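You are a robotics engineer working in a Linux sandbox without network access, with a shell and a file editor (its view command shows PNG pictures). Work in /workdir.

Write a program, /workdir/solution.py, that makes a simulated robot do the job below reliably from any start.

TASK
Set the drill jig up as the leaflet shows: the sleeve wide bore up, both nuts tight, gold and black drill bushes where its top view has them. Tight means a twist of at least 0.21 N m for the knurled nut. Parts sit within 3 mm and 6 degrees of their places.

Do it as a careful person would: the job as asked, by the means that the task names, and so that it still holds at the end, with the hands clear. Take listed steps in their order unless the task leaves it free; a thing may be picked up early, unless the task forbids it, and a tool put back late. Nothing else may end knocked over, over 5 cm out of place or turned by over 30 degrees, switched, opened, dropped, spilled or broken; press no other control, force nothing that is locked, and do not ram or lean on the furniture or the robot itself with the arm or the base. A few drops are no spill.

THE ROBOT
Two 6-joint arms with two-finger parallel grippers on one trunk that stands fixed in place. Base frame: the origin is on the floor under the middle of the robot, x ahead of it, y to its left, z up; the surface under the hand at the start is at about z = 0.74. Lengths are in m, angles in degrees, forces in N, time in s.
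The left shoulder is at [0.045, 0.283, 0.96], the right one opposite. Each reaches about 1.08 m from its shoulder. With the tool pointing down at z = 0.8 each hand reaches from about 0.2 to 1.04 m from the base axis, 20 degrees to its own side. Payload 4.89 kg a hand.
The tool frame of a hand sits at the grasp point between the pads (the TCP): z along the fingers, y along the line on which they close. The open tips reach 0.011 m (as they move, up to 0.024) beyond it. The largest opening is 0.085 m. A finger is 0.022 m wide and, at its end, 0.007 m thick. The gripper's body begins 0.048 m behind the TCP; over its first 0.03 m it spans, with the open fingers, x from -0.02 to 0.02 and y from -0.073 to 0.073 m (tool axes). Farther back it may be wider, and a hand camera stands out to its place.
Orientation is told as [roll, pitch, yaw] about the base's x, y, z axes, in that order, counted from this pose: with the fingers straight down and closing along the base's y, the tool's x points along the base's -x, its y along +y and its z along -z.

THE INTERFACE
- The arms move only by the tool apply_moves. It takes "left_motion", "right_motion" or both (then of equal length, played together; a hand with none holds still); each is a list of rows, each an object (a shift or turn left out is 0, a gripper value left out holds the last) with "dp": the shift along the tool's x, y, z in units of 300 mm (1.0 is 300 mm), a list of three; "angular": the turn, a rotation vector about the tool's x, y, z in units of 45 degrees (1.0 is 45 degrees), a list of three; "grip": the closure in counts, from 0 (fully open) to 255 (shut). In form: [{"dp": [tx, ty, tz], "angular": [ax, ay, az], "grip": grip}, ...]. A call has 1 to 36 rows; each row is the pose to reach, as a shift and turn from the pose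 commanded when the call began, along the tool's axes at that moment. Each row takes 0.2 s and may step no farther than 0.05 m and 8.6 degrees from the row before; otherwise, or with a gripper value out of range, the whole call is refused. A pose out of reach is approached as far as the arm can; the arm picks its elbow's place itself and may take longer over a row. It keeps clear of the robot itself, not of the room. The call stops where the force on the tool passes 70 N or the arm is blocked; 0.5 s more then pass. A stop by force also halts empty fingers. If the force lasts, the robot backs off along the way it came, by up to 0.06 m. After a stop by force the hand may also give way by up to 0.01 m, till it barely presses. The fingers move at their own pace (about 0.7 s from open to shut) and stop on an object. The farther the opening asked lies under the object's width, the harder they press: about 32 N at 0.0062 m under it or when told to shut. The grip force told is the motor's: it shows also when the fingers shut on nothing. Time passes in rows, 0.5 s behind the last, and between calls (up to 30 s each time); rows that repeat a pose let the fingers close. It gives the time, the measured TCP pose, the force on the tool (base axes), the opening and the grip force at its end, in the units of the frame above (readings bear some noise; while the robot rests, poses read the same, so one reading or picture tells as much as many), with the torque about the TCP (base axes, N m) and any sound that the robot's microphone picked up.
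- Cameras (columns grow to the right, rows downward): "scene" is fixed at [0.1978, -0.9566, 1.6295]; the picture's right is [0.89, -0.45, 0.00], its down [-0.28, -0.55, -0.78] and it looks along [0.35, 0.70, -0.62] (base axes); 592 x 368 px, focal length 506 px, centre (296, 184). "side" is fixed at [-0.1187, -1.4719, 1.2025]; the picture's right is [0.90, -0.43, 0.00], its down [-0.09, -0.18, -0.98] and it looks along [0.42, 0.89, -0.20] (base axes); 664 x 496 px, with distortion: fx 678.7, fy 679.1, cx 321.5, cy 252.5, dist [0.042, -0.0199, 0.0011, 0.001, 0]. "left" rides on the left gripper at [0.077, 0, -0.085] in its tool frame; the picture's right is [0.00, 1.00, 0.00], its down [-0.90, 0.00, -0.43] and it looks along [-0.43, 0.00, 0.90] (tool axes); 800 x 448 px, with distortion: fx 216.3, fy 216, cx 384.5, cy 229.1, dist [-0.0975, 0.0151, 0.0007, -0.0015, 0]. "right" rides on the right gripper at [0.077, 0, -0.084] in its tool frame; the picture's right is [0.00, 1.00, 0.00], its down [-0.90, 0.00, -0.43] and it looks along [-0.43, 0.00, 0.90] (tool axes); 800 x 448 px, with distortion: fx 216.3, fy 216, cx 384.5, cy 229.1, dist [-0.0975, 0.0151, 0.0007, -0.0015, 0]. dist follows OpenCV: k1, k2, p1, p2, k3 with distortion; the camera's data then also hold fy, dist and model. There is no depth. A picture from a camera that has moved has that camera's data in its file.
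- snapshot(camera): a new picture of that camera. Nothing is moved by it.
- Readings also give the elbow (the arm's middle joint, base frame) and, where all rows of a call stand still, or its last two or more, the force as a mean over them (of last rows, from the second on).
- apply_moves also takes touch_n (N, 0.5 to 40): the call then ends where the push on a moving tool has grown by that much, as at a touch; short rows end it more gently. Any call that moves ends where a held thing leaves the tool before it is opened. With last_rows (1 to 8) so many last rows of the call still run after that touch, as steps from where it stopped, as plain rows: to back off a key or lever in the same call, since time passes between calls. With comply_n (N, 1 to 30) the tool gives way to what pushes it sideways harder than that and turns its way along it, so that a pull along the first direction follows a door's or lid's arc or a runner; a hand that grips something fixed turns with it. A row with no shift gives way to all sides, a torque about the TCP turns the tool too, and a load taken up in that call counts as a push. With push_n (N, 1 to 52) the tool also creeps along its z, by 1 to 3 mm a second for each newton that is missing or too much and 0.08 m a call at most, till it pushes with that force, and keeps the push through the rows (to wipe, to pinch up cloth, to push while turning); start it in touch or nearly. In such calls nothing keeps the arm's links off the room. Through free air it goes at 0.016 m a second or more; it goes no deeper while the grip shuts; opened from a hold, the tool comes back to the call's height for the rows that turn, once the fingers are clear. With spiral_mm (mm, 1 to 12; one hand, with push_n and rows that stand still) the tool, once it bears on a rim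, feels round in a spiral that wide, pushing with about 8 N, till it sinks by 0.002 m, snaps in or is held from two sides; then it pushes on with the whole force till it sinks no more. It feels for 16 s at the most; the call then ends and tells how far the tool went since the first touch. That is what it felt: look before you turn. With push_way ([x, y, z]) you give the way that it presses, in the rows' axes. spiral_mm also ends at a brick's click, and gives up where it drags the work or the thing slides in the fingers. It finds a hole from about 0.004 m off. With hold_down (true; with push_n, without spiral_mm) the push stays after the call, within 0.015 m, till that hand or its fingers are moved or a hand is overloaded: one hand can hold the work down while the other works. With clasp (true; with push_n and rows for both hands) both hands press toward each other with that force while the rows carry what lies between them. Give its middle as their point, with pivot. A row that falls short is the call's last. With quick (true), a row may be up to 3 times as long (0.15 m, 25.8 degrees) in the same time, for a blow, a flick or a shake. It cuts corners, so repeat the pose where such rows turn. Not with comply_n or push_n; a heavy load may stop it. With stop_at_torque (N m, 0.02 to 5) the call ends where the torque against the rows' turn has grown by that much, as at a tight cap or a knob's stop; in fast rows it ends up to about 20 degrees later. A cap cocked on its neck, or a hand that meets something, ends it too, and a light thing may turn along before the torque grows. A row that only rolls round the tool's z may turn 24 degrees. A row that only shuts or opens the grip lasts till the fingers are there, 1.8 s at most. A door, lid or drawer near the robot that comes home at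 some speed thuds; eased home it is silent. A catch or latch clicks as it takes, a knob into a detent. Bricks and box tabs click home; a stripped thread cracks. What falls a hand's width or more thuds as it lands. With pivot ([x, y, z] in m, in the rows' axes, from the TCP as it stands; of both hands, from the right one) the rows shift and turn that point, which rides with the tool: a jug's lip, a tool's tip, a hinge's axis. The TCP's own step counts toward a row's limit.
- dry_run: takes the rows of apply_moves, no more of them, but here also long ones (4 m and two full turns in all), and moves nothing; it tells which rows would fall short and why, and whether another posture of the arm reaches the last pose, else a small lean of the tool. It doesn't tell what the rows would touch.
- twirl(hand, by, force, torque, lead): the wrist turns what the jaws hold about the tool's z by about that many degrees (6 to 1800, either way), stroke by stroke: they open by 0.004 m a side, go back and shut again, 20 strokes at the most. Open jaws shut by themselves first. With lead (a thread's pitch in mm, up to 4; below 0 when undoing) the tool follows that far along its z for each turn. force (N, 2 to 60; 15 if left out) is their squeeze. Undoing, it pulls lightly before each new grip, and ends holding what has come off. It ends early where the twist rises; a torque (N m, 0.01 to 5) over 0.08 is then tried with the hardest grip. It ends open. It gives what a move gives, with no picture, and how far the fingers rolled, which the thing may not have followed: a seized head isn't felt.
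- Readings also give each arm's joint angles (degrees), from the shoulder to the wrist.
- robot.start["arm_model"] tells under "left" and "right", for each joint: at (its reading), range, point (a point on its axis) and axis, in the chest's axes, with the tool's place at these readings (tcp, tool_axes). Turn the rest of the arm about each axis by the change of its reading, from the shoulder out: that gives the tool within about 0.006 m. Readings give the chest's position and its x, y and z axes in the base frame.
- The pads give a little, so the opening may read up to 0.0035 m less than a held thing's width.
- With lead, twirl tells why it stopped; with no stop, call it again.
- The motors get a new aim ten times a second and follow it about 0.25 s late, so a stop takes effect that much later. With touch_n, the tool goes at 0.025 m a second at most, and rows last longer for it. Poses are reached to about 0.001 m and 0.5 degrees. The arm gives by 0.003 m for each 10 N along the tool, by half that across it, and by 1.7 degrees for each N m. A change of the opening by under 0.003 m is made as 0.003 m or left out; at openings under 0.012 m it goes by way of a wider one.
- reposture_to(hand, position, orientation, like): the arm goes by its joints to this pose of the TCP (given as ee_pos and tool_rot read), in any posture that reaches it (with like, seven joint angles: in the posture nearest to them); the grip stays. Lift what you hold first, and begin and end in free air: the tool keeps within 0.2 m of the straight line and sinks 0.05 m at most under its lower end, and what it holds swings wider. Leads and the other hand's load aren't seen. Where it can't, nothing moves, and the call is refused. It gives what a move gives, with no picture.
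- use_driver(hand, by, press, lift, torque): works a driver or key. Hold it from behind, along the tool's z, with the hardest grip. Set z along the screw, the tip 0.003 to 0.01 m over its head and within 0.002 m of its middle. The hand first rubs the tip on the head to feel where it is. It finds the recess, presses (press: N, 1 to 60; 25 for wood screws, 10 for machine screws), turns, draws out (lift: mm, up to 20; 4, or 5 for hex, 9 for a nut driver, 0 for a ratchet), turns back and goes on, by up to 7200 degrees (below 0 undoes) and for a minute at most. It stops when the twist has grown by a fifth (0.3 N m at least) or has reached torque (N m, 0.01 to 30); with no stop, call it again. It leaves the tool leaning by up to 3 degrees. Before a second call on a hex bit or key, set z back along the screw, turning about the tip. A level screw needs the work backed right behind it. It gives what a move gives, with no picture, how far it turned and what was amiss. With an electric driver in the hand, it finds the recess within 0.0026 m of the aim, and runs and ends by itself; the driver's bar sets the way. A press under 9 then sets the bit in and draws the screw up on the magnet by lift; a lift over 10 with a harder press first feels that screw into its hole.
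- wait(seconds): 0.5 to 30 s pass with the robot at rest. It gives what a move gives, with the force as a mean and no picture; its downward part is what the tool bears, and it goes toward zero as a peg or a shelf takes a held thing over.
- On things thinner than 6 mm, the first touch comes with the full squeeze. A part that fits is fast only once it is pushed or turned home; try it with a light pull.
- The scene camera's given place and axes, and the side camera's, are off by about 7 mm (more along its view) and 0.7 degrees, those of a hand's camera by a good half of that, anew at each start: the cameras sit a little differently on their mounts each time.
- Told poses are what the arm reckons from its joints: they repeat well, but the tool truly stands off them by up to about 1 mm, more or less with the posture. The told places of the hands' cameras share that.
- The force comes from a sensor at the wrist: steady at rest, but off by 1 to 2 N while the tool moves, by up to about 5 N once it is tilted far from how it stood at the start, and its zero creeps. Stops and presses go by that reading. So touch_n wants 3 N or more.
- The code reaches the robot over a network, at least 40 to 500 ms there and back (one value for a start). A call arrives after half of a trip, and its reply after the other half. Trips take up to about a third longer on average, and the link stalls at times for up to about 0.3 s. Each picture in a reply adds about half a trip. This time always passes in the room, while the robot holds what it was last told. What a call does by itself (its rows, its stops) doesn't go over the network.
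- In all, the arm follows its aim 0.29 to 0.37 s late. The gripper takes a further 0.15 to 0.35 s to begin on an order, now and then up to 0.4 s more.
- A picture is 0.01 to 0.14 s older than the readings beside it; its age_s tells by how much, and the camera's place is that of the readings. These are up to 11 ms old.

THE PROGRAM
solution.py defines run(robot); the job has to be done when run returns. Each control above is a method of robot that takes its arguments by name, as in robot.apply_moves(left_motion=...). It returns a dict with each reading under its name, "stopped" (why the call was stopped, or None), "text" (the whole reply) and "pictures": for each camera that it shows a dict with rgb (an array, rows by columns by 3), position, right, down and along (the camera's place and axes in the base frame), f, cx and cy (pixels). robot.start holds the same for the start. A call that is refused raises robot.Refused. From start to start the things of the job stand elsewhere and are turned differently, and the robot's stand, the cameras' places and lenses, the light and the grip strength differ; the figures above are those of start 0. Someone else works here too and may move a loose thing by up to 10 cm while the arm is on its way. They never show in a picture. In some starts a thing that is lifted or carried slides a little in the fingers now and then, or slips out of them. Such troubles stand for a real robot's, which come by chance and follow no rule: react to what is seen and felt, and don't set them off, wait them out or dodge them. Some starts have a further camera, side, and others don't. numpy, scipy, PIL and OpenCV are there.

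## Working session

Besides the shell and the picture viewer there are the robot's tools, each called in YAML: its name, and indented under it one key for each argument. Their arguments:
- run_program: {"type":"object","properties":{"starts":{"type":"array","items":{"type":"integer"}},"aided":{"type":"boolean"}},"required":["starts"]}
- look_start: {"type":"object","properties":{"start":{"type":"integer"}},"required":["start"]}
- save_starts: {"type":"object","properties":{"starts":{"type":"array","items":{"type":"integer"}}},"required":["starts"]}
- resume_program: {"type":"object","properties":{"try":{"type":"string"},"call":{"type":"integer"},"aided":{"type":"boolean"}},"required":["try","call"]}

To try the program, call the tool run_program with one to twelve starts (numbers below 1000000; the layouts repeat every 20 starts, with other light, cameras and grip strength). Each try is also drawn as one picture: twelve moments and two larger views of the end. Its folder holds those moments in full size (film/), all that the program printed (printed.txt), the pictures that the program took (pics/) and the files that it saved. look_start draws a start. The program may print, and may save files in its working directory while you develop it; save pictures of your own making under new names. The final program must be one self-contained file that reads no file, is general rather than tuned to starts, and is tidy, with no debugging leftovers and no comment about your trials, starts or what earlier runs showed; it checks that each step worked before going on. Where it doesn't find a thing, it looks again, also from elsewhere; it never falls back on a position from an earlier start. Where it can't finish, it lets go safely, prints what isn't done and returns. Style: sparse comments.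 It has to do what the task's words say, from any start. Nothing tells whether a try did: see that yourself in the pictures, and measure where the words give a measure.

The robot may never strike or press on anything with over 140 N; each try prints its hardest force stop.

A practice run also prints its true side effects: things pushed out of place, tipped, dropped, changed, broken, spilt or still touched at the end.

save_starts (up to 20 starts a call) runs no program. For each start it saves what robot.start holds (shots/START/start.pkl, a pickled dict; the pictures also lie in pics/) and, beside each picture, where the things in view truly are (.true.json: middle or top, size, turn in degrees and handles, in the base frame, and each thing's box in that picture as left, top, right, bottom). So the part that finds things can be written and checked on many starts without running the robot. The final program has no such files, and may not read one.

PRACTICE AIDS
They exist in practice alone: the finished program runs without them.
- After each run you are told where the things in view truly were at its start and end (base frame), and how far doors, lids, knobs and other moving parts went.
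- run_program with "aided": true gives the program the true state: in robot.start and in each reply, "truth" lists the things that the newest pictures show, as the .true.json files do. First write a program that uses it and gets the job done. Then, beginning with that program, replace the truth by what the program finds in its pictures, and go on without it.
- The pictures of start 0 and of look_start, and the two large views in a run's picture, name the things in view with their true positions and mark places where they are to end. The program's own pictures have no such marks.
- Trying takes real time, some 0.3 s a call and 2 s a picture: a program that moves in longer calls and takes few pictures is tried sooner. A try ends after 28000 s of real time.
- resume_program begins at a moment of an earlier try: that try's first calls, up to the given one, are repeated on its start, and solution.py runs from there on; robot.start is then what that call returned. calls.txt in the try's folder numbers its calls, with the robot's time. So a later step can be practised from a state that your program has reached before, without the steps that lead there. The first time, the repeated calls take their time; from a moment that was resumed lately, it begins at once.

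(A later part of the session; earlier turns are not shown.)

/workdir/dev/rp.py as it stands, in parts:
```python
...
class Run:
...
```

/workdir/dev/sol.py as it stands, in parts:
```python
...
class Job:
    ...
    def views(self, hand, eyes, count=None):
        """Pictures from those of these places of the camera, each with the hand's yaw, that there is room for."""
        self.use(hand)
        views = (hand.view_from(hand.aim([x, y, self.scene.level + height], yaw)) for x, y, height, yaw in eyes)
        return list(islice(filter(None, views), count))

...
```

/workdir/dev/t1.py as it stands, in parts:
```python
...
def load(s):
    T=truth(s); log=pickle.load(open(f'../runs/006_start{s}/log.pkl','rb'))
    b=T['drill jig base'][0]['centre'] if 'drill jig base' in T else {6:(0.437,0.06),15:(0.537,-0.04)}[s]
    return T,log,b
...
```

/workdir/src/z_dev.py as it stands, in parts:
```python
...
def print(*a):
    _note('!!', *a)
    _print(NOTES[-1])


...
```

View /workdir/runs/023_start419/film.png

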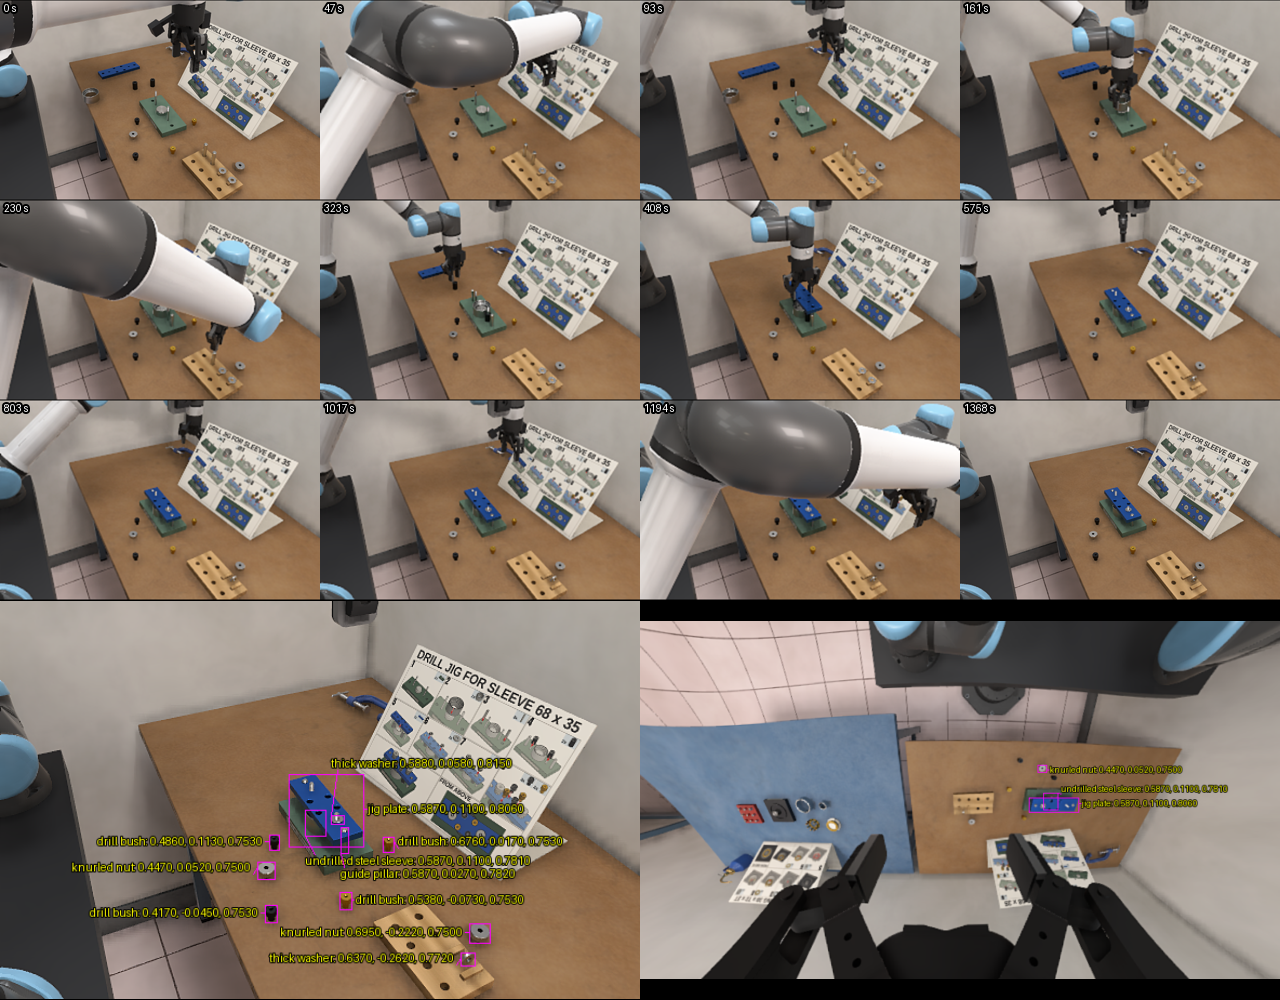

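```bash
cd /workdir/runs/023_start419 && ls; ls pics | grep png | tr '\n' ' '; echo; sed -n 225,330p calls.txt | cut -c1-220
```

```text
calls.txt
film
film.png
pics
printed.txt
solution.py
000_left.png 000_right.png 000_scene.png 000_side.png 004_left.png 008_right.png 010_right.png 013_right.png 015_right.png 018_right.png 027_right.png 029_right.png 032_right.png 034_right.png 040_left.png 042_left.png 045_left.png 054_left.png 056_left.png 059_left.png 061_left.png 064_left.png 067_left.png 069_left.png 072_left.png 090_left.png 095_right.png 097_right.png 100_right.png 115_right.png 117_right.png 119_right.png 122_right.png 137_right.png 142_left.png 145_left.png 147_left.png 163_left.png 165_left.png 167_left.png 169_left.png 184_left.png 186_left.png 188_left.png 190_left.png 199_left.png 201_left.png 203_left.png 205_left.png 208_left.png 216_left.png 224_left.png 228_right.png 231_right.png 233_right.png 246_right.png 248_right.png 250_right.png 252_right.png 264_right.png 266_right.png 274_right.png 276_right.png 278_right.png 281_right.png 285_left.png 287_left.png 289_left.png 291_left.png 296_right.png 298_right.png 300_right.png 302_right.png 313_right.png 315_right.png 317_right.png 319_right.png 324_left.png 326_left.png 328_left.png 330_left.png 335_right.png 337_right.png 339_right.png 342_right.png 351_right.png 354_right.png 356_right.png 358_right.png 362_left.png 364_left.png 366_left.png 368_left.png 371_left.png 373_left.png 375_left.png 377_left.png 382_left.png 387_left.png 393_left.png 395_left.png 400_left.png 405_left.png 408_left.png 410_left.png 415_left.png 420_left.png 425_left.png 427_left.png 429_left.png 431_left.png 437_left.png 439_left.png 441_left.png 443_left.png 447_right.png 449_right.png 451_right.png 453_right.png 458_left.png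 463_left.png 465_left.png 467_left.png 469_left.png 475_left.png 477_left.png 479_left.png 481_left.png 485_right.png 487_right.png 489_right.png 491_right.png 493_right.png 496_right.png 498_right.png 500_right.png 504_left.png 506_left.png 508_left.png 510_left.png 512_left.png 514_left.png 518_left.png 520_left.png 522_left.png 524_left.png 528_right.png 530_right.png 532_right.png 534_right.png 536_right.png 538_right.png 540_right.png 543_right.png 547_left.png 549_left.png 551_left.png 553_left.png 555_left.png 557_left.png 559_left.png 561_left.png 565_right.png 568_right.png 570_right.png 572_right.png 576_left.png 578_left.png 581_left.png 583_left.png 585_left.png 588_left.png 592_right.png 594_right.png 596_right.png 598_right.png 
225 489.5 s wait
226 491.7 s apply_moves
227 492.0 s snapshot
228 494.7 s apply_moves
229 495.0 s snapshot
230 511.4 s apply_moves
231 516.1 s apply_moves
232 519.5 s apply_moves
233 521.2 s apply_moves
234 522.4 s apply_moves
235 526.9 s apply_moves
236 527.2 s snapshot
237 530.7 s apply_moves
238 531.0 s snapshot
239 534.5 s apply_moves
240 534.8 s snapshot
241 538.4 s apply_moves
242 538.8 s snapshot
243 540.1 s apply_moves
244 544.4 s apply_moves
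245 549.1 s apply_moves
246 549.4 s snapshot
247 553.0 s apply_moves
248 553.3 s snapshot
249 556.8 s apply_moves
250 557.0 s snapshot
251 560.5 s apply_moves
252 561.0 s snapshot
253 574.8 s apply_moves
254 579.0 s apply_moves
255 583.8 s apply_moves
256 584.1 s snapshot
257 586.8 s apply_moves
258 587.1 s snapshot
259 589.2 s apply_moves
260 589.5 s snapshot
261 597.9 s apply_moves
262 598.2 s snapshot
263 599.8 s apply_moves
264 601.1 s apply_moves
265 602.4 s apply_moves
266 605.5 s apply_moves
267 607.3 s wait
268 610.3 s apply_moves
269 612.1 s wait
270 613.2 s apply_moves
271 617.4 s apply_moves
272 617.7 s snapshot
273 621.2 s apply_moves
274 621.5 s snapshot
275 625.0 s apply_moves
276 625.3 s snapshot
277 628.8 s apply_moves
278 629.1 s snapshot
279 630.5 s apply_moves
280 635.2 s apply_moves
281 640.0 s apply_moves
282 640.3 s snapshot
283 643.8 s apply_moves
284 644.1 s snapshot
285 647.6 s apply_moves
286 647.9 s snapshot
287 651.4 s apply_moves
288 651.7 s snapshot
289 664.5 s apply_moves
290 669.3 s apply_moves
291 673.8 s apply_moves
292 674.1 s snapshot
293 676.9 s apply_moves
294 677.2 s snapshot
295 679.3 s apply_moves
296 679.6 s snapshot
297 687.1 s apply_moves
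298 688.5 s apply_moves
299 688.8 s snapshot
300 690.4 s apply_moves
301 691.7 s apply_moves
302 695.0 s apply_moves
303 696.8 s wait
304 699.7 s apply_moves
305 701.5 s wait
306 702.7 s apply_moves
307 706.8 s apply_moves
308 707.1 s snapshot
309 710.6 s apply_moves
310 711.0 s snapshot
311 714.5 s apply_moves
312 714.9 s snapshot
313 718.4 s apply_moves
314 718.8 s snapshot
315 720.1 s apply_moves
316 725.0 s apply_moves
317 730.0 s apply_moves
318 730.3 s snapshot
319 733.8 s apply_moves
320 734.2 s snapshot
321 737.8 s apply_moves
322 738.0 s snapshot
323 741.6 s apply_moves
324 741.9 s snapshot
325 761.2 s apply_moves
326 761.5 s snapshot
327 763.6 s apply_moves
328 763.9 s snapshot
329 766.2 s apply_moves
330 766.5 s snapshot
```

```bash
cd /workdir/dev && cat > crop.py <<'E'
import sys,json,cv2,numpy as np
run=sys.argv[1]; p=np.array([float(x) for x in sys.argv[2].split(',')]); k=float(sys.argv[3]); out=[]
for n in sys.argv[4:]:
    f=f'/workdir/runs/{run}/pics/{n}'; j=json.load(open(f+'.json')); im=cv2.imread(f+'.png')
    A=np.stack([j['right'],j['down'],j['along']],1); q=(p-j['position'])@A
    K=np.array([[j['f'],0,j['cx']],[0,j.get('fy',j['f']),j['cy']],[0,0,1]])
    c=cv2.projectPoints(q[None],np.zeros(3),np.zeros(3),K,np.array(j.get('dist',[0]*5),float))[0].ravel()
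    s=320; kk=k*q[2]/0.15; M=np.array([[kk,0,s/2-kk*c[0]],[0,kk,s/2-kk*c[1]]])
    o=cv2.warpAffine(im,M,(s,s),flags=cv2.INTER_CUBIC); cv2.putText(o,n,(4,14),0,0.5,(0,255,255)); out.append(o)
while len(out)%4: out.append(out[0]*0)
cv2.imwrite('/workdir/dev/m.png',np.vstack([np.hstack(out[i:i+4]) for i in range(0,len(out),4)]))
E
python3 crop.py 023_start419 0.631,-0.262,0.77 2.5 228_right 231_right 233_right 248_right 250_right 252_right 264_right 266_right 296_right 298_right 300_right 302_right 335_right 337_right 339_right 342_right; sed -n 205,236p ../runs/023_start419/calls.txt
```

```text
205 450.4 s apply_moves
206 451.8 s apply_moves
207 456.7 s apply_moves
208 458.7 s apply_moves
209 460.8 s apply_moves
210 461.2 s snapshot
211 465.0 s apply_moves
212 465.3 s snapshot
213 468.0 s apply_moves
214 468.4 s snapshot
215 471.7 s apply_moves
216 472.0 s snapshot
217 473.6 s apply_moves
218 474.9 s apply_moves
219 476.2 s apply_moves
220 479.8 s apply_moves
221 481.3 s apply_moves
222 483.0 s apply_moves
223 484.8 s wait
224 487.8 s apply_moves
225 489.5 s wait
226 491.7 s apply_moves
227 492.0 s snapshot
228 494.7 s apply_moves
229 495.0 s snapshot
230 511.4 s apply_moves
231 516.1 s apply_moves
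232 519.5 s apply_moves
233 521.2 s apply_moves
234 522.4 s apply_moves
235 526.9 s apply_moves
236 527.2 s snapshot
```

View /workdir/dev/m.png

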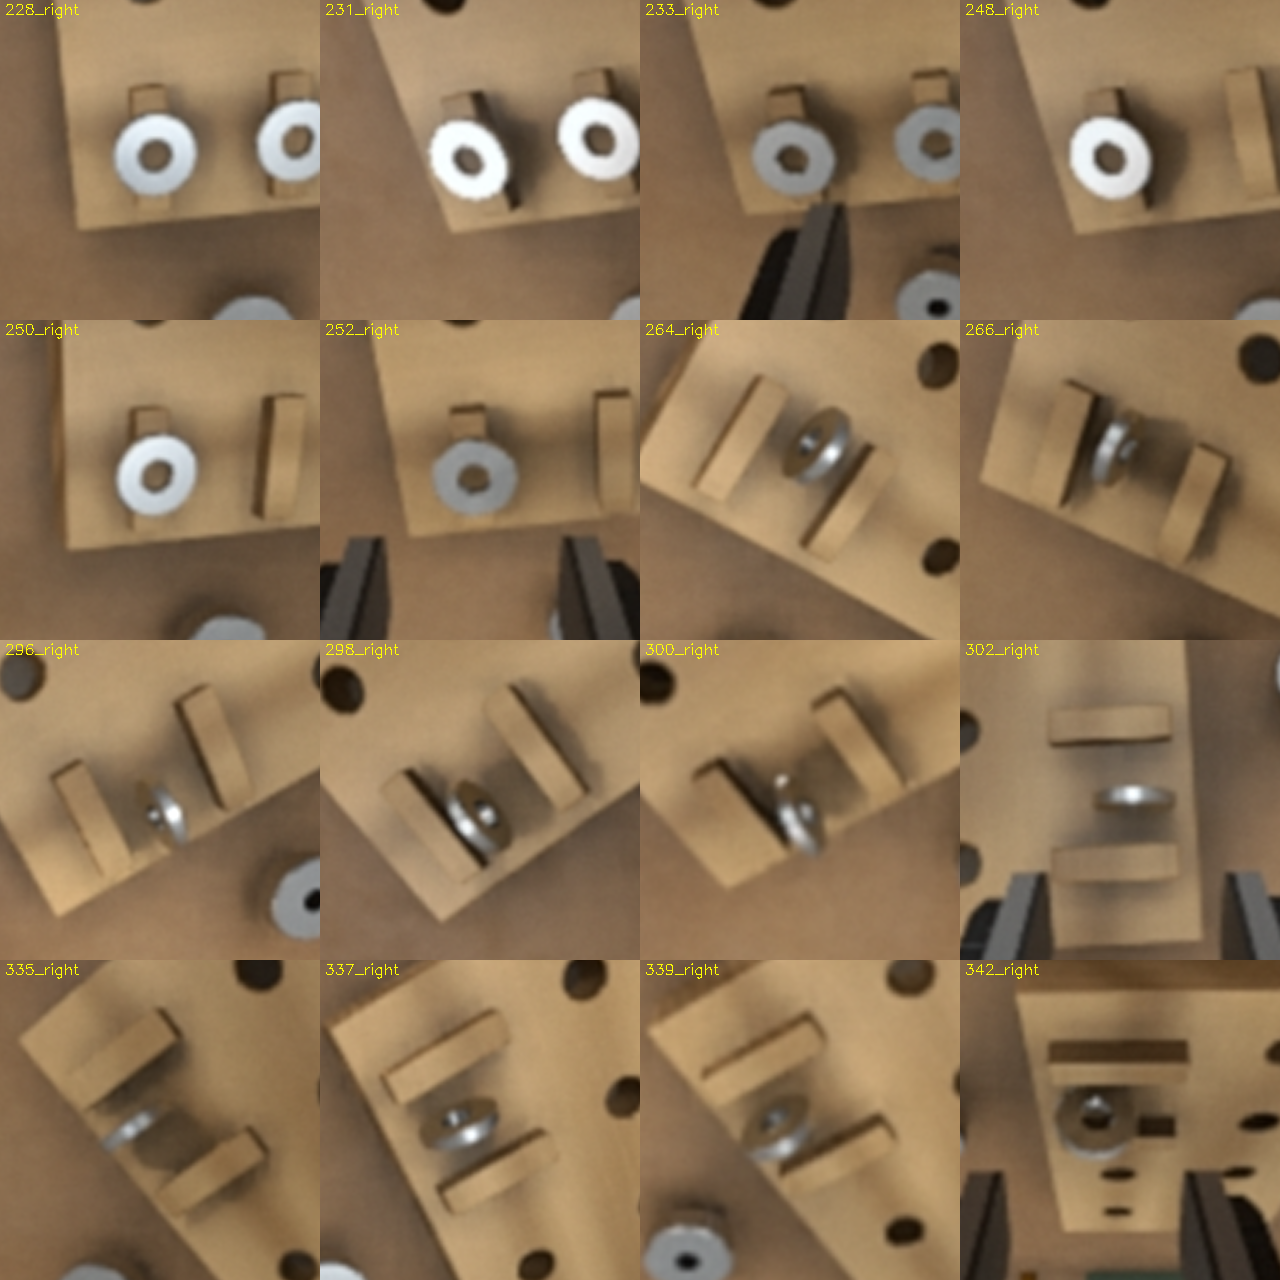

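```bash
cd /workdir && cat > dev/probe.py <<'E'
def run(robot):
    s=robot.start
    print({k:v for k,v in s.items() if k.startswith('right_') or k in('t','stopped','sound')})
    print(s.get('text','')[:600])
    for cam in ('right','scene'):
        r=robot.snapshot(camera=cam)
        for t in r.get('truth') or []:
            if 'washer' in t['name'] or 'holder' in t['name']: print(cam,{k:v for k,v in t.items() if k not in('box','size')})
E
cp dev/probe.py solution.py
```

```text
(no output)
```

resume_program:
  try: "023_start419"
  call: 219
  aided: true

```text
start 419: the program ran to its end; ended at 477 s after 2 calls; force stops 0; side effects: none; picture: runs/024_start419/film.png
truly, at the start (base frame, m): undrilled steel sleeve middle [0.372, 0.343, 0.757], turned -125.0 degrees; jig plate middle [0.552, 0.511, 0.747], turned -175.0 degrees; guide pillar middle [0.616, -0.141, 0.779], turned -84.0 degrees; spacer middle [0.567, 0.336, 0.757], turned -146.0 degrees; thick washer middle [0.626, -0.222, 0.77], turned -84.0 degrees; guide pillar middle [0.621, -0.18, 0.779], turned -84.0 degrees; spacer middle [0.646, 0.323, 0.757], turned -91.0 degrees; thick washer middle [0.631, -0.262, 0.77], turned -84.0 degrees; drill bush middle [0.538, -0.073, 0.753], turned 42.0 degrees; drill bush middle [0.676, 0.017, 0.753], turned 57.0 degrees; drill bush middle [0.486, 0.113, 0.753], turned 68.0 degrees; drill bush middle [0.417, -0.045, 0.753], turned 13.0 degrees; knurled nut middle [0.695, -0.222, 0.75], turned 152.0 degrees; knurled nut middle [0.447, 0.052, 0.75], turned -174.0 degrees; jig parts holder middle [0.601, -0.203, 0.754], turned -84.0 degrees; drill jig base middle [0.587, 0.11, 0.784], turned -90.0 degrees
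truly, at the end (base frame, m): undrilled steel sleeve middle [0.587, 0.11, 0.781], turned -126.0 degrees; jig plate middle [0.587, 0.11, 0.806], turned 90.0 degrees; guide pillar middle [0.587, 0.027, 0.782], turned -83.0 degrees; spacer middle [0.587, 0.162, 0.781], turned -175.0 degrees; thick washer middle [0.588, 0.058, 0.815], turned -158.0 degrees; guide pillar middle [0.587, 0.193, 0.782], turned -84.0 degrees; spacer middle [0.587, 0.059, 0.781], turned -121.0 degrees; thick washer middle [0.631, -0.262, 0.77], turned -84.0 degrees; drill bush middle [0.538, -0.073, 0.753], turned 42.0 degrees; drill bush middle [0.676, 0.017, 0.753], turned 57.0 degrees; drill bush middle [0.486, 0.113, 0.753], turned 68.0 degrees; drill bush middle [0.417, -0.045, 0.753], turned 13.0 degrees; knurled nut middle [0.695, -0.222, 0.75], turned 152.0 degrees; knurled nut middle [0.447, 0.052, 0.75], turned -174.0 degrees; jig parts holder middle [0.601, -0.203, 0.754], turned -84.0 degrees; drill jig base middle [0.587, 0.11, 0.784], turned -90.0 degrees
{'stopped': None, 't': 476.2, 'right_ee_pos': [0.6304, -0.2625, 0.8273], 'right_tool_rot': [0.0, 0.2, -0.1], 'right_force': [-0.4, 0.1, -0.1], 'right_torque': [0.04, -0.05, 0.02], 'right_width': 0.036, 'right_grasp_force': 0.1, 'right_joint angles': [2.3, 26.9, 0.0, 106.5, 133.3, 90.0, 2.5], 'right_elbow': [0.2518, -0.4049, 1.3391]}
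t: 476.2
left_ee_pos: [0.3604, 0.3296, 1.3396]
left_tool_rot: [0.0, 0.0, 0.2]
left_force: [0.0, -0.5, 1.2]
left_torque: [0.04, 0.01, 0.01]
left_width: 0.0853
left_grasp_force: 0.1
left_joint angles: [-8.5, -19.3, 0.0, 75.1, 55.8, 90.0, -8.3]
left_elbow: [-0.0781, 0.3919, 1.3609]
right_ee_pos: [0.6304, -0.2625, 0.8273]
right_tool_rot: [0.0, 0.2, -0.1]
right_force: [-0.4, 0.1, -0.1]
right_torque: [0.04, -0.05, 0.02]
right_width: 0.036
right_grasp_force: 0.1
right_joint angles: [2.3, 26.9, 0.0, 106.5, 133.3, 90.0, 2.5]
right_elbow: [0.2518, -0.4049, 1.3391]
right joints allow a turn about the too
right {'name': 'thick washer', 'centre': [0.588, 0.058, 0.815], 'yaw': -158.0, 'tilt': 0, 'foot_top_z': [0.813, 0.817]}
right {'name': 'thick washer', 'centre': [0.631, -0.262, 0.77], 'yaw': -84.0, 'tilt': 0, 'foot_top_z': [0.768, 0.772]}
right {'name': 'jig parts holder', 'centre': [0.601, -0.203, 0.754], 'yaw': -84.0, 'tilt': 0, 'foot_top_z': [0.74, 0.768]}
scene {'name': 'thick washer', 'centre': [0.588, 0.058, 0.815], 'yaw': -158.0, 'tilt': 0, 'foot_top_z': [0.813, 0.817]}
scene {'name': 'thick washer', 'centre': [0.631, -0.262, 0.77], 'yaw': -84.0, 'tilt': 0, 'foot_top_z': [0.768, 0.772]}
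scene {'name': 'jig parts holder', 'centre': [0.601, -0.203, 0.754], 'yaw': -84.0, 'tilt': 0, 'foot_top_z': [0.74, 0.768]}
```

resume_program:
  try: "023_start419"
  call: 220
  aided: true

```text
start 419: the program ran to its end; ended at 481 s after 2 calls; force stops 0; side effects: none; picture: runs/025_start419/film.png
truly, at the start (base frame, m): undrilled steel sleeve middle [0.372, 0.343, 0.757], turned -125.0 degrees; jig plate middle [0.552, 0.511, 0.747], turned -175.0 degrees; guide pillar middle [0.616, -0.141, 0.779], turned -84.0 degrees; spacer middle [0.567, 0.336, 0.757], turned -146.0 degrees; thick washer middle [0.626, -0.222, 0.77], turned -84.0 degrees; guide pillar middle [0.621, -0.18, 0.779], turned -84.0 degrees; spacer middle [0.646, 0.323, 0.757], turned -91.0 degrees; thick washer middle [0.631, -0.262, 0.77], turned -84.0 degrees; drill bush middle [0.538, -0.073, 0.753], turned 42.0 degrees; drill bush middle [0.676, 0.017, 0.753], turned 57.0 degrees; drill bush middle [0.486, 0.113, 0.753], turned 68.0 degrees; drill bush middle [0.417, -0.045, 0.753], turned 13.0 degrees; knurled nut middle [0.695, -0.222, 0.75], turned 152.0 degrees; knurled nut middle [0.447, 0.052, 0.75], turned -174.0 degrees; jig parts holder middle [0.601, -0.203, 0.754], turned -84.0 degrees; drill jig base middle [0.587, 0.11, 0.784], turned -90.0 degrees
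truly, at the end (base frame, m): undrilled steel sleeve middle [0.587, 0.11, 0.781], turned -126.0 degrees; jig plate middle [0.587, 0.11, 0.806], turned 90.0 degrees; guide pillar middle [0.587, 0.027, 0.782], turned -83.0 degrees; thick washer middle [0.588, 0.058, 0.815], turned -158.0 degrees; spacer middle [0.587, 0.059, 0.781], turned -121.0 degrees; thick washer middle [0.631, -0.262, 0.77], turned -84.0 degrees; drill bush middle [0.538, -0.073, 0.753], turned 42.0 degrees; drill bush middle [0.676, 0.017, 0.753], turned 57.0 degrees; drill bush middle [0.486, 0.113, 0.753], turned 68.0 degrees; drill bush middle [0.417, -0.045, 0.753], turned 13.0 degrees; knurled nut middle [0.695, -0.222, 0.75], turned 152.0 degrees; knurled nut middle [0.447, 0.052, 0.75], turned -174.0 degrees; jig parts holder middle [0.601, -0.203, 0.754], turned -84.0 degrees; drill jig base middle [0.587, 0.11, 0.784], turned -90.0 degrees; leaflet middle [0.875, 0.083, 0.873], turned -82.0 degrees
{'stopped': None, 't': 479.8, 'right_ee_pos': [0.6302, -0.2626, 0.7927], 'right_tool_rot': [-0.2, -0.3, 0.4], 'right_force': [-0.6, 0.6, 0.2], 'right_torque': [-0.05, -0.09, 0.04], 'right_width': 0.036, 'right_grasp_force': 0.1, 'right_joint angles': [2.4, 30.3, 0.0, 108.0, 138.6, 90.2, 2.1], 'right_elbow': [0.2738, -0.4039, 1.3271]}
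t: 479.8
left_ee_pos: [0.3604, 0.3295, 1.3396]
left_tool_rot: [0.0, 0.0, 0.2]
left_force: [0.0, -0.7, 1.1]
left_torque: [0.06, 0.0, 0.02]
left_width: 0.0853
left_grasp_force: 0.1
left_joint angles: [-8.5, -19.3, 0.0, 75.1, 55.8, 90.0, -8.3]
left_elbow: [-0.0781, 0.3919, 1.3609]
right_ee_pos: [0.6302, -0.2626, 0.7927]
right_tool_rot: [-0.2, -0.3, 0.4]
right_force: [-0.6, 0.6, 0.2]
right_torque: [-0.05, -0.09, 0.04]
right_width: 0.036
right_grasp_force: 0.1
right_joint angles: [2.4, 30.3, 0.0, 108.0, 138.6, 90.2, 2.1]
right_elbow: [0.2738, -0.4039, 1.3271]
right joints allow a turn about the too
right {'name': 'thick washer', 'centre': [0.588, 0.058, 0.815], 'yaw': -158.0, 'tilt': 0, 'foot_top_z': [0.813, 0.817]}
right {'name': 'thick washer', 'centre': [0.631, -0.262, 0.77], 'yaw': -84.0, 'tilt': 0, 'foot_top_z': [0.768, 0.772]}
right {'name': 'jig parts holder', 'centre': [0.601, -0.203, 0.754], 'yaw': -84.0, 'tilt': 0, 'foot_top_z': [0.74, 0.768]}
scene {'name': 'thick washer', 'centre': [0.588, 0.058, 0.815], 'yaw': -158.0, 'tilt': 0, 'foot_top_z': [0.813, 0.817]}
scene {'name': 'thick washer', 'centre': [0.631, -0.262, 0.77], 'yaw': -84.0, 'tilt': 0, 'foot_top_z': [0.768, 0.772]}
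scene {'name': 'jig parts holder', 'centre': [0.601, -0.203, 0.754], 'yaw': -84.0, 'tilt': 0, 'foot_top_z': [0.74, 0.768]}
```

resume_program:
  try: "023_start419"
  call: 221
  aided: true

```text
start 419: the program ran to its end; ended at 482 s after 2 calls; force stops 0; side effects: dj washer1 is still touched; picture: runs/026_start419/film.png
truly, at the start (base frame, m): undrilled steel sleeve middle [0.372, 0.343, 0.757], turned -125.0 degrees; jig plate middle [0.552, 0.511, 0.747], turned -175.0 degrees; guide pillar middle [0.616, -0.141, 0.779], turned -84.0 degrees; spacer middle [0.567, 0.336, 0.757], turned -146.0 degrees; thick washer middle [0.626, -0.222, 0.77], turned -84.0 degrees; guide pillar middle [0.621, -0.18, 0.779], turned -84.0 degrees; spacer middle [0.646, 0.323, 0.757], turned -91.0 degrees; thick washer middle [0.631, -0.262, 0.77], turned -84.0 degrees; drill bush middle [0.538, -0.073, 0.753], turned 42.0 degrees; drill bush middle [0.676, 0.017, 0.753], turned 57.0 degrees; drill bush middle [0.486, 0.113, 0.753], turned 68.0 degrees; drill bush middle [0.417, -0.045, 0.753], turned 13.0 degrees; knurled nut middle [0.695, -0.222, 0.75], turned 152.0 degrees; knurled nut middle [0.447, 0.052, 0.75], turned -174.0 degrees; jig parts holder middle [0.601, -0.203, 0.754], turned -84.0 degrees; drill jig base middle [0.587, 0.11, 0.784], turned -90.0 degrees
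truly, at the end (base frame, m): undrilled steel sleeve middle [0.587, 0.11, 0.781], turned -126.0 degrees; jig plate middle [0.587, 0.11, 0.806], turned 90.0 degrees; guide pillar middle [0.587, 0.027, 0.782], turned -83.0 degrees; thick washer middle [0.588, 0.058, 0.815], turned -158.0 degrees; spacer middle [0.587, 0.059, 0.781], turned -121.0 degrees; thick washer middle [0.63, -0.262, 0.771], turned 8.0 degrees; drill bush middle [0.538, -0.073, 0.753], turned 42.0 degrees; drill bush middle [0.676, 0.017, 0.753], turned 57.0 degrees; drill bush middle [0.486, 0.113, 0.753], turned 68.0 degrees; drill bush middle [0.417, -0.045, 0.753], turned 13.0 degrees; knurled nut middle [0.695, -0.222, 0.75], turned 152.0 degrees; knurled nut middle [0.447, 0.052, 0.75], turned -174.0 degrees; jig parts holder middle [0.605, -0.218, 0.754], turned -87.0 degrees; drill jig base middle [0.587, 0.11, 0.784], turned -90.0 degrees; leaflet middle [0.875, 0.083, 0.873], turned -82.0 degrees
{'stopped': None, 't': 481.3, 'right_ee_pos': [0.6303, -0.2628, 0.794], 'right_tool_rot': [0.3, -0.5, 0.4], 'right_force': [-1.3, 0.2, 3.9], 'right_mean force': [-0.9, 0.42, 2.13], 'right_torque': [0.05, 0.0, 0.02], 'right_width': 0.0041, 'right_grasp_force': 38.4, 'right_joint angles': [2.2, 30.1, 0.0, 108.2, 138.8, 89.8, 1.9], 'right_elbow': [0.2731, -0.405, 1.3279]}
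t: 481.3
left_ee_pos: [0.3603, 0.3296, 1.3396]
left_tool_rot: [0.0, 0.0, 0.2]
left_force: [0.0, -0.5, 0.8]
left_mean force: [-0.07, -0.67, 1.06]
left_torque: [0.02, 0.0, 0.02]
left_width: 0.0853
left_grasp_force: 0.1
left_joint angles: [-8.5, -19.3, 0.0, 75.1, 55.8, 90.0, -8.3]
left_elbow: [-0.0781, 0.3919, 1.361]
right_ee_pos: [0.6303, -0.2628, 0.794]
right_tool_rot: [0.3, -0.5, 0.4]
right_force: [-1.3, 0.2, 3.9]
right_mean force: [-0.9, 0.42, 2.13]
right_torque: [0.05, 0.0, 0.02]
right_width: 0.0041
right_grasp_force: 38.4
right_joint angles: [2.2, 30.1, 0.0, 108.2, 138.8, 89.8, 1.9]
right_e
right {'name': 'thick washer', 'centre': [0.588, 0.058, 0.815], 'yaw': -158.0, 'tilt': 0, 'foot_top_z': [0.813, 0.817]}
right {'name': 'thick washer', 'centre': [0.63, -0.262, 0.771], 'yaw': 10.0, 'tilt': 90, 'foot_top_z': [0.76, 0.783]}
right {'name': 'jig parts holder', 'centre': [0.605, -0.218, 0.754], 'yaw': -87.0, 'tilt': 0, 'foot_top_z': [0.74, 0.768]}
scene {'name': 'thick washer', 'centre': [0.588, 0.058, 0.815], 'yaw': -158.0, 'tilt': 0, 'foot_top_z': [0.813, 0.817]}
scene {'name': 'thick washer', 'centre': [0.63, -0.262, 0.771], 'yaw': 9.0, 'tilt': 90, 'foot_top_z': [0.76, 0.783]}
scene {'name': 'jig parts holder', 'centre': [0.605, -0.218, 0.754], 'yaw': -87.0, 'tilt': 0, 'foot_top_z': [0.74, 0.768]}
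```

```bash
cd /workdir && cp dev/final_v2.py solution.py
```

```text
(no output)
```

```bash
cd /workdir/dev && cat ../src/z_dev.py | head -120; cat > t22.py <<'E'
from rp import *
for name in sys.argv[1:]:
    R=Run(name); lv=R.views[max(R.views)]['scene']['level']; o=[]
    for i,e in enumerate(R.log):
        if e[0]=='apply_moves':
            for side in('left','right'):
                m=e[1].get(side+'_motion')
                if m and m[-1].get('grip')==255 and abs(R.log[i-1][2].get(side+'_width',0)-0.036)<0.0015:
                    p=R.log[i-1][2][side+'_ee_pos']; o.append(f"{i} z{p[2]:.4f} rel {1e3*(p[2]-lv-0.0507):.1f} w{e[2][side+'_width']*1e3:.1f} rot{R.log[i-1][2][side+'_tool_rot']}")
    print(name,round(lv,4),o)
E
python3 t22.py $(ls -d ../runs/01[2-5]_* | xargs -n1 basename)
```

```text
# ================================================================ development harness
import pickle, traceback, time as _time
LOG, EV, VIEWS, NOTES = [], [], {}, []
_NAME = {'sleeve': 'undrilled steel sleeve', 'pillar': 'guide pillar', 'spacer': 'spacer', 'washer': 'thick washer', 'nut': 'knurled nut',
         'gold bush': 'drill bush', 'black bush': 'drill bush', 'holder': 'jig parts holder', 'plate': 'jig plate'}


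class Spy:
    def __init__(s, robot):
        s.r, s.start, s.Refused, s.t = robot, robot.start, robot.Refused, 0
        LOG.append(('start', {}, s.strip(robot.start)))

    def strip(s, rep):
        rep = dict(rep)
        rep['pictures'] = {k: {a: b for a, b in p.items() if a != 'rgb'} for k, p in (rep.get('pictures') or {}).items()}
        return rep

    def __getattr__(s, name):
        def call(**kw):
            try:
                rep = getattr(s.r, name)(**kw)
            except s.Refused as e:
                LOG.append((name, kw, {'refused': str(e)}))
                raise
            LOG.append((name, kw, s.strip(rep)))
            s.t = rep.get('t', s.t)
            return rep
        return call


def _t(th):
    return th and (th.kind.name, th.centre.copy(), th.axes.copy(), th.lost, th.dropped, th.quality)


def _scene(S):
    return dict(level=S.level, low=S.low, high=S.high, base=_t(S.base), holder=_t(S.holder), leaflet=_t(S.leaflet),
                **{k: [_t(t) for t in getattr(S, k)] for k in ('loose', 'fitted', 'strays')})


def _note(*a):
    t = [e[2]['t'] for e in LOG if 't' in e[2]][-1]
    NOTES.append(f'#{len(LOG) - 1} {t:.0f}s ' + ' '.join(str(np.round(x, 1).tolist()) if isinstance(x, (np.ndarray, float)) else str(x) for x in a))


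def _off(th):
    truth = [e[2]['truth'] for e in LOG if e[0] == 'snapshot' and e[2].get('truth') is not None][-1:]
    c = [t for t in (truth[0] if truth else []) if t['name'] == _NAME[th.kind.name]]
    if not c:
        return ''
    t = min(c, key=lambda t: norm(th.centre - t['centre']))
    return f"err{np.round((th.centre - t['centre']) * 1e3, 1).tolist()} tilt{th.tilt:.0f}/{t['tilt']}"


def _wrap(cls, name):
    def deco(f):
        old = getattr(cls, name)
        setattr(cls, name, lambda *a, **k: f(old, *a, **k))
        return f
    return deco


@_wrap(Hand, 'look')
def _(old, h):
    casts = list(h.camera.casts)
    v = old(h)
    v.n = len(LOG) - 1
    VIEWS[v.n] = dict(side=h.side, pose=h.pose, width=h.width, lens=h.camera.lens, casts=casts, scene=_scene(h.scene))
    return v


@_wrap(Hand, 'feel')
def _(old, h, p, *a):
    z = old(h, p, *a)
    _note('feel', h.side, (z - p[2]) * 1e3)
    return z


@_wrap(Scene, 'update')
def _(old, S, views, low, high, places=()):
    before, t0 = _scene(S), _time.process_time()
    old(S, views, low, high, places)
    EV.append(('update', [v.n for v in views], low, high, [_t(p) for p in places], before, _scene(S)))
    ch = [f'{p.kind.name} ' + ('LOST' if p.lost else f'{np.round(p.centre, 3).tolist()} t{p.tilt:.0f} q{p.quality:.2f}')
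          for p, b in zip([S.holder] + S.loose, [before['holder']] + before['loose'])
          if p.lost != b[3] or (p.lost and len(views) > 3) or (not p.lost and norm(p.centre - b[1]) > 0.004)]
    _note('update', len(views), f'{_time.process_time() - t0:.1f}s', '; '.join(ch), *(f'STRAY {p.kind.name} {np.round(p.centre, 3).tolist()}' for p in S.strays))


@_wrap(Planner, 'plan')
def _(old, P, hands, part, seat):
    p = old(P, hands, part, seat)
    if not p:
        return _note('!! DRAG', part.kind.name, _off(part))
    _note('PLAN', part.kind.name, f'q{part.quality:.2f}', _off(part), p.hand.side, p.hold.centre * 1e3, p.pick[3:], holding(p.hold, p.target)[3:], 'seat' if p.seated else f'table t{p.target.tilt:.0f}')
    return p


@_wrap(Job, 'sighted')
def _(old, J, thing, view, *a):
    r = old(J, thing, view, *a)
    EV.append(('sighted', view.n, _t(thing), _t(r), _scene(J.scene)))
    _note(' sighted', thing.kind.name, *(['NO'] if not r else ['same' if r is thing else (r.centre - thing.centre) * 1e3]), _off(r or thing))
    return r


@_wrap(Job, 'check_hold')
def _(old, J, hand):
    before, n = hand.carried(hand.pose), len(LOG)
    try:
        old(J, hand)
    finally:
        EV.append(('hold', [k for k in VIEWS if k >= n], _t(before), _t(hand.hold), _scene(J.scene)))
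    _note(' hold', _off(before), (hand.carried(hand.pose).centre - before.centre) * 1e3)


@_wrap(Job, 'insert')
def _(old, J, hand, target, depth):
    n = len(LOG)
012_start11 0.74 ['192 z0.7697 rel -21.0 w21.7 rot[0.4, -39.9, 19.1]', '211 z0.7794 rel -11.3 w22.0 rot[-0.2, 0.1, 60.0]', '230 z0.7791 rel -11.6 w22.0 rot[0.2, -0.1, 60.2]', '273 z0.7912 rel 0.5 w22.8 rot[0.1, -0.1, 0.0]', '291 z0.7847 rel -6.0 w22.8 rot[0.2, 0.0, 59.8]', '312 z0.7902 rel -0.5 w22.8 rot[-0.2, 0.1, 0.2]', '337 z0.8633 rel 72.6 w0.0 rot[0.1, -0.1, 15.2]']
012_start12 0.7399 []
012_start13 0.7397 []
012_start16 0.7398 ['152 z0.7790 rel -11.5 w21.6 rot[0.0, 0.0, 59.8]', '171 z0.7794 rel -11.1 w22.0 rot[-0.2, -0.1, -60.0]', '190 z0.7789 rel -11.6 w21.6 rot[-0.1, -0.2, -14.8]', '238 z0.7907 rel 0.2 w22.9 rot[0.1, 0.0, 0.4]', '255 z0.7646 rel -25.9 w22.9 rot[0.0, -0.1, 75.0]', '272 z0.7906 rel 0.1 w22.9 rot[0.1, 0.1, -0.4]', '289 z0.7652 rel -25.3 w0.0 rot[0.3, -0.3, -74.9]', '305 z0.7642 rel -26.3 w22.9 rot[0.0, 0.1, -75.0]']
012_start18 0.7397 ['141 z0.7793 rel -11.1 w22.1 rot[0.0, 0.3, 59.9]', '160 z0.7699 rel -20.5 w22.1 rot[0.0, -40.4, -22.6]', '179 z0.7786 rel -11.8 w22.1 rot[0.4, 0.1, -59.9]', '197 z0.7665 rel -23.9 w22.1 rot[-0.1, 50.3, 36.7]', '213 z0.7788 rel -11.6 w21.6 rot[-0.3, 0.0, -60.0]', '232 z0.7789 rel -11.5 w21.6 rot[-0.1, 0.1, -60.0]', '275 z0.7913 rel 0.9 w22.8 rot[-0.2, 0.2, 0.0]', '296 z0.7906 rel 0.2 w22.8 rot[0.0, 0.2, 0.1]', '318 z0.8375 rel 47.1 w22.8 rot[-0.1, 0.3, 75.0]']
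013_start12 0.7398 ['156 z0.7786 rel -11.9 w22.1 rot[-0.2, 0.0, 60.1]', '177 z0.8030 rel 12.5 w21.6 rot[-0.3, -0.3, 0.0]', '194 z0.7790 rel -11.5 w21.6 rot[0.0, 0.1, 60.4]', '256 z0.7906 rel 0.1 w22.7 rot[0.0, 0.0, 0.2]', '275 z0.7902 rel -0.3 w22.7 rot[0.0, 0.0, 0.2]']
013_start13 0.7397 ['187 z0.7797 rel -10.7 w21.6 rot[0.1, 0.1, -59.8]', '204 z0.7782 rel -12.2 w22.0 rot[0.0, 0.1, -60.0]', '232 z0.7670 rel -23.4 w22.0 rot[-0.2, 49.7, 90.7]', '250 z0.7788 rel -11.6 w21.6 rot[-0.4, 0.1, -60.2]', '295 z0.7905 rel 0.1 w22.8 rot[-0.2, -0.4, 15.0]', '313 z0.7841 rel -6.3 w22.4 rot[-0.1, -0.3, -59.8]', '331 z0.7912 rel 0.8 w22.8 rot[-0.1, -0.3, 15.1]', '351 z0.8380 rel 47.6 w22.8 rot[0.0, -0.1, -29.7]']
013_start16 0.7398 ['144 z0.7795 rel -11.0 w21.6 rot[0.1, 0.2, 60.2]', '163 z0.7789 rel -11.6 w22.0 rot[-0.1, 0.2, -60.0]', '185 z0.8030 rel 12.5 w21.6 rot[-0.4, 0.1, 0.3]', '247 z0.7906 rel 0.1 w22.9 rot[0.0, 0.0, 0.0]', '265 z0.7646 rel -25.9 w22.9 rot[0.2, -0.1, 75.0]', '285 z0.7907 rel 0.2 w22.9 rot[-0.2, 0.1, 0.2]', '316 z0.8401 rel 49.6 w22.9 rot[0.1, -6.0, 17.9]', '333 z0.7649 rel -25.6 w22.9 rot[0.1, 0.1, -59.9]']
013_start19 0.7398 ['183 z0.7794 rel -11.1 w22.1 rot[-0.2, 0.1, 60.4]', '202 z0.7795 rel -11.0 w22.1 rot[0.2, 0.1, 59.9]', '229 z0.7659 rel -24.6 w22.1 rot[-0.2, 51.7, 6.7]', '248 z0.7784 rel -12.1 w22.1 rot[-0.2, 0.2, 60.3]', '292 z0.7906 rel 0.1 w22.8 rot[-0.1, 0.1, 0.1]', '312 z0.7643 rel -26.2 w22.8 rot[0.2, -0.3, 75.3]', '332 z0.7912 rel 0.7 w22.8 rot[-0.2, 0.1, 0.1]']
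014_start102 0.7399 ['171 z0.7790 rel -11.6 w21.7 rot[-0.2, 0.0, -60.0]', '192 z0.7794 rel -11.2 w22.0 rot[0.0, -0.5, -59.9]', '211 z0.7665 rel -24.1 w21.7 rot[-0.3, 49.9, 20.7]', '230 z0.7791 rel -11.5 w21.7 rot[-0.1, 0.0, -60.2]', '274 z0.7899 rel -0.7 w22.8 rot[0.0, 0.4, -30.1]', '294 z0.7905 rel -0.1 w22.8 rot[0.0, 0.0, -30.2]']
014_start104 0.7397 ['170 z0.7789 rel -11.5 w21.6 rot[-0.1, 0.0, -60.2]', '191 z0.8031 rel 12.7 w21.6 rot[-0.1, 0.1, 30.4]', '221 z0.7783 rel -12.1 w21.6 rot[0.2, 0.1, -60.0]', '268 z0.7907 rel 0.3 w22.9 rot[0.2, 0.4, 0.1]', '288 z0.7840 rel -6.4 w22.5 rot[0.1, 0.3, 60.0]', '309 z0.7906 rel 0.2 w22.9 rot[-0.3, 0.1, -0.2]']
014_start106 0.7401 ['298 z0.7800 rel -10.8 w21.6 rot[0.1, 0.0, 60.3]', '319 z0.7790 rel -11.8 w22.1 rot[0.1, -0.1, 59.9]', '340 z0.8023 rel 11.5 w22.1 rot[-0.1, -0.1, 14.7]', '383 z0.7913 rel 0.5 w22.8 rot[0.2, -0.2, 14.9]', '404 z0.7907 rel -0.1 w22.8 rot[0.0, 0.0, 14.9]', '424 z0.7895 rel -1.3 w22.3 rot[0.3, -0.1, -0.2]', '443 z0.7649 rel -25.9 w22.3 rot[-0.2, 0.2, 15.0]', '461 z0.7661 rel -24.7 w0.0 rot[-0.4, 0.0, 15.4]', '498 z0.7653 rel -25.5 w22.8 rot[0.3, 0.3, -164.7]']
014_start113 0.7396 ['231 z0.7795 rel -10.8 w21.6 rot[0.0, 0.0, -60.0]', '249 z0.7790 rel -11.3 w22.1 rot[-0.1, -0.1, -59.8]', '270 z0.7787 rel -11.6 w22.1 rot[0.3, 0.0, -60.1]', '332 z0.7901 rel -0.2 w22.7 rot[0.2, 0.0, 14.8]', '354 z0.8373 rel 47.0 w22.7 rot[-0.1, 0.1, -90.1]', '377 z0.7903 rel 0.0 w22.7 rot[0.2, 0.2, 15.0]', '395 z0.8374 rel 47.1 w22.7 rot[0.0, 0.1, -29.9]']
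014_start119 0.7396 ['124 z0.7794 rel -10.9 w21.7 rot[-0.2, -0.1, -60.0]', '145 z0.8025 rel 12.2 w21.7 rot[-0.1, 0.0, 0.1]', '164 z0.7785 rel -11.8 w22.0 rot[0.0, -0.1, 60.3]', '185 z0.7702 rel -20.1 w21.7 rot[-0.1, -40.2, -40.3]', '202 z0.7793 rel -11.0 w21.7 rot[0.2, 0.1, 60.0]', '248 z0.7910 rel 0.7 w22.8 rot[0.0, -0.1, -0.2]', '270 z0.8399 rel 49.6 w0.0 rot[1.2, 8.1, 75.7]', '405 z0.8370 rel 46.7 w22.8 rot[0.2, -0.2, -15.0]', '424 z0.7648 rel -25.5 w22.8 rot[0.1, 0.4, -60.1]', '447 z0.7911 rel 0.8 w22.8 rot[0.0, 0.1, -0.1]', '467 z0.7649 rel -25.4 w22.8 rot[0.4, -0.2, -75.0]', '486 z0.8378 rel 47.5 w22.8 rot[0.2, 0.5, -75.1]']
015_start101 0.74 ['387 z0.7796 rel -11.1 w21.7 rot[-0.1, 0.3, -59.8]', '409 z0.8037 rel 13.0 w22.0 rot[-0.1, 0.0, -15.1]', '428 z0.7791 rel -11.6 w22.0 rot[-0.2, -0.3, -60.1]', '447 z0.7694 rel -21.3 w21.7 rot[0.3, -40.2, -25.8]', '466 z0.7790 rel -11.7 w22.0 rot[-0.2, 0.1, -60.3]', '528 z0.7900 rel -0.7 w22.8 rot[0.1, 0.0, 0.1]', '561 z0.7652 rel -25.5 w22.4 rot[0.0, 0.0, -89.6]', '580 z0.7911 rel 0.4 w22.8 rot[0.3, -0.1, 0.0]', '599 z0.8381 rel 47.4 w22.8 rot[0.0, 0.0, -29.8]']
015_start103 0.7393 ['178 z0.7780 rel -12.0 w21.6 rot[0.3, -0.1, -45.1]', '200 z0.8040 rel 14.0 w22.1 rot[-2.5, 5.4, -30.0]', '220 z0.7794 rel -10.6 w22.1 rot[0.3, 0.0, 59.6]', '241 z0.7789 rel -11.1 w21.6 rot[0.0, -0.3, 60.3]', '263 z0.7681 rel -21.9 w22.1 rot[-0.1, -39.9, 8.5]', '281 z0.7784 rel -11.6 w21.6 rot[-0.2, 0.0, 59.9]', '347 z0.7902 rel 0.2 w22.7 rot[0.2, -0.1, 0.0]', '366 z0.7844 rel -5.6 w22.7 rot[0.2, 0.0, -90.0]', '386 z0.7899 rel -0.1 w22.7 rot[0.5, 0.2, -14.7]', '407 z0.7646 rel -25.4 w22.7 rot[-0.2, 0.1, -59.7]']
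015_start105 0.7399 ['176 z0.7791 rel -11.5 w22.0 rot[0.1, 0.0, -60.2]', '197 z0.7789 rel -11.7 w22.0 rot[-0.4, -0.3, -45.0]', '247 z0.7916 rel 1.0 w22.8 rot[-0.1, 0.1, 30.0]', '268 z0.8378 rel 47.2 w22.4 rot[-0.1, -0.1, -0.1]', '287 z0.7915 rel 0.9 w22.8 rot[0.4, -0.1, 30.0]', '308 z0.7650 rel -25.6 w22.8 rot[-0.1, -0.1, 59.9]']
015_start107 0.74 ['122 z0.7791 rel -11.6 w22.1 rot[-0.1, -0.1, -59.9]', '143 z0.7790 rel -11.7 w22.1 rot[0.0, -0.1, -59.7]', '166 z0.7789 rel -11.8 w22.1 rot[0.0, 0.0, -59.9]', '228 z0.7687 rel -22.0 w21.6 rot[-0.4, -41.0, -48.3]', '246 z0.7799 rel -10.8 w21.6 rot[0.2, -0.1, -59.9]', '291 z0.7913 rel 0.6 w22.8 rot[-0.3, 0.1, -14.7]', '309 z0.7650 rel -25.7 w22.8 rot[-0.1, 0.1, 74.7]', '326 z0.7901 rel -0.6 w22.8 rot[-0.2, -0.1, -15.4]']
015_start114 0.74 ['192 z0.7795 rel -11.2 w21.6 rot[0.1, -0.1, 59.8]', '236 z0.7785 rel -12.2 w21.6 rot[0.2, -0.4, -60.1]']
```

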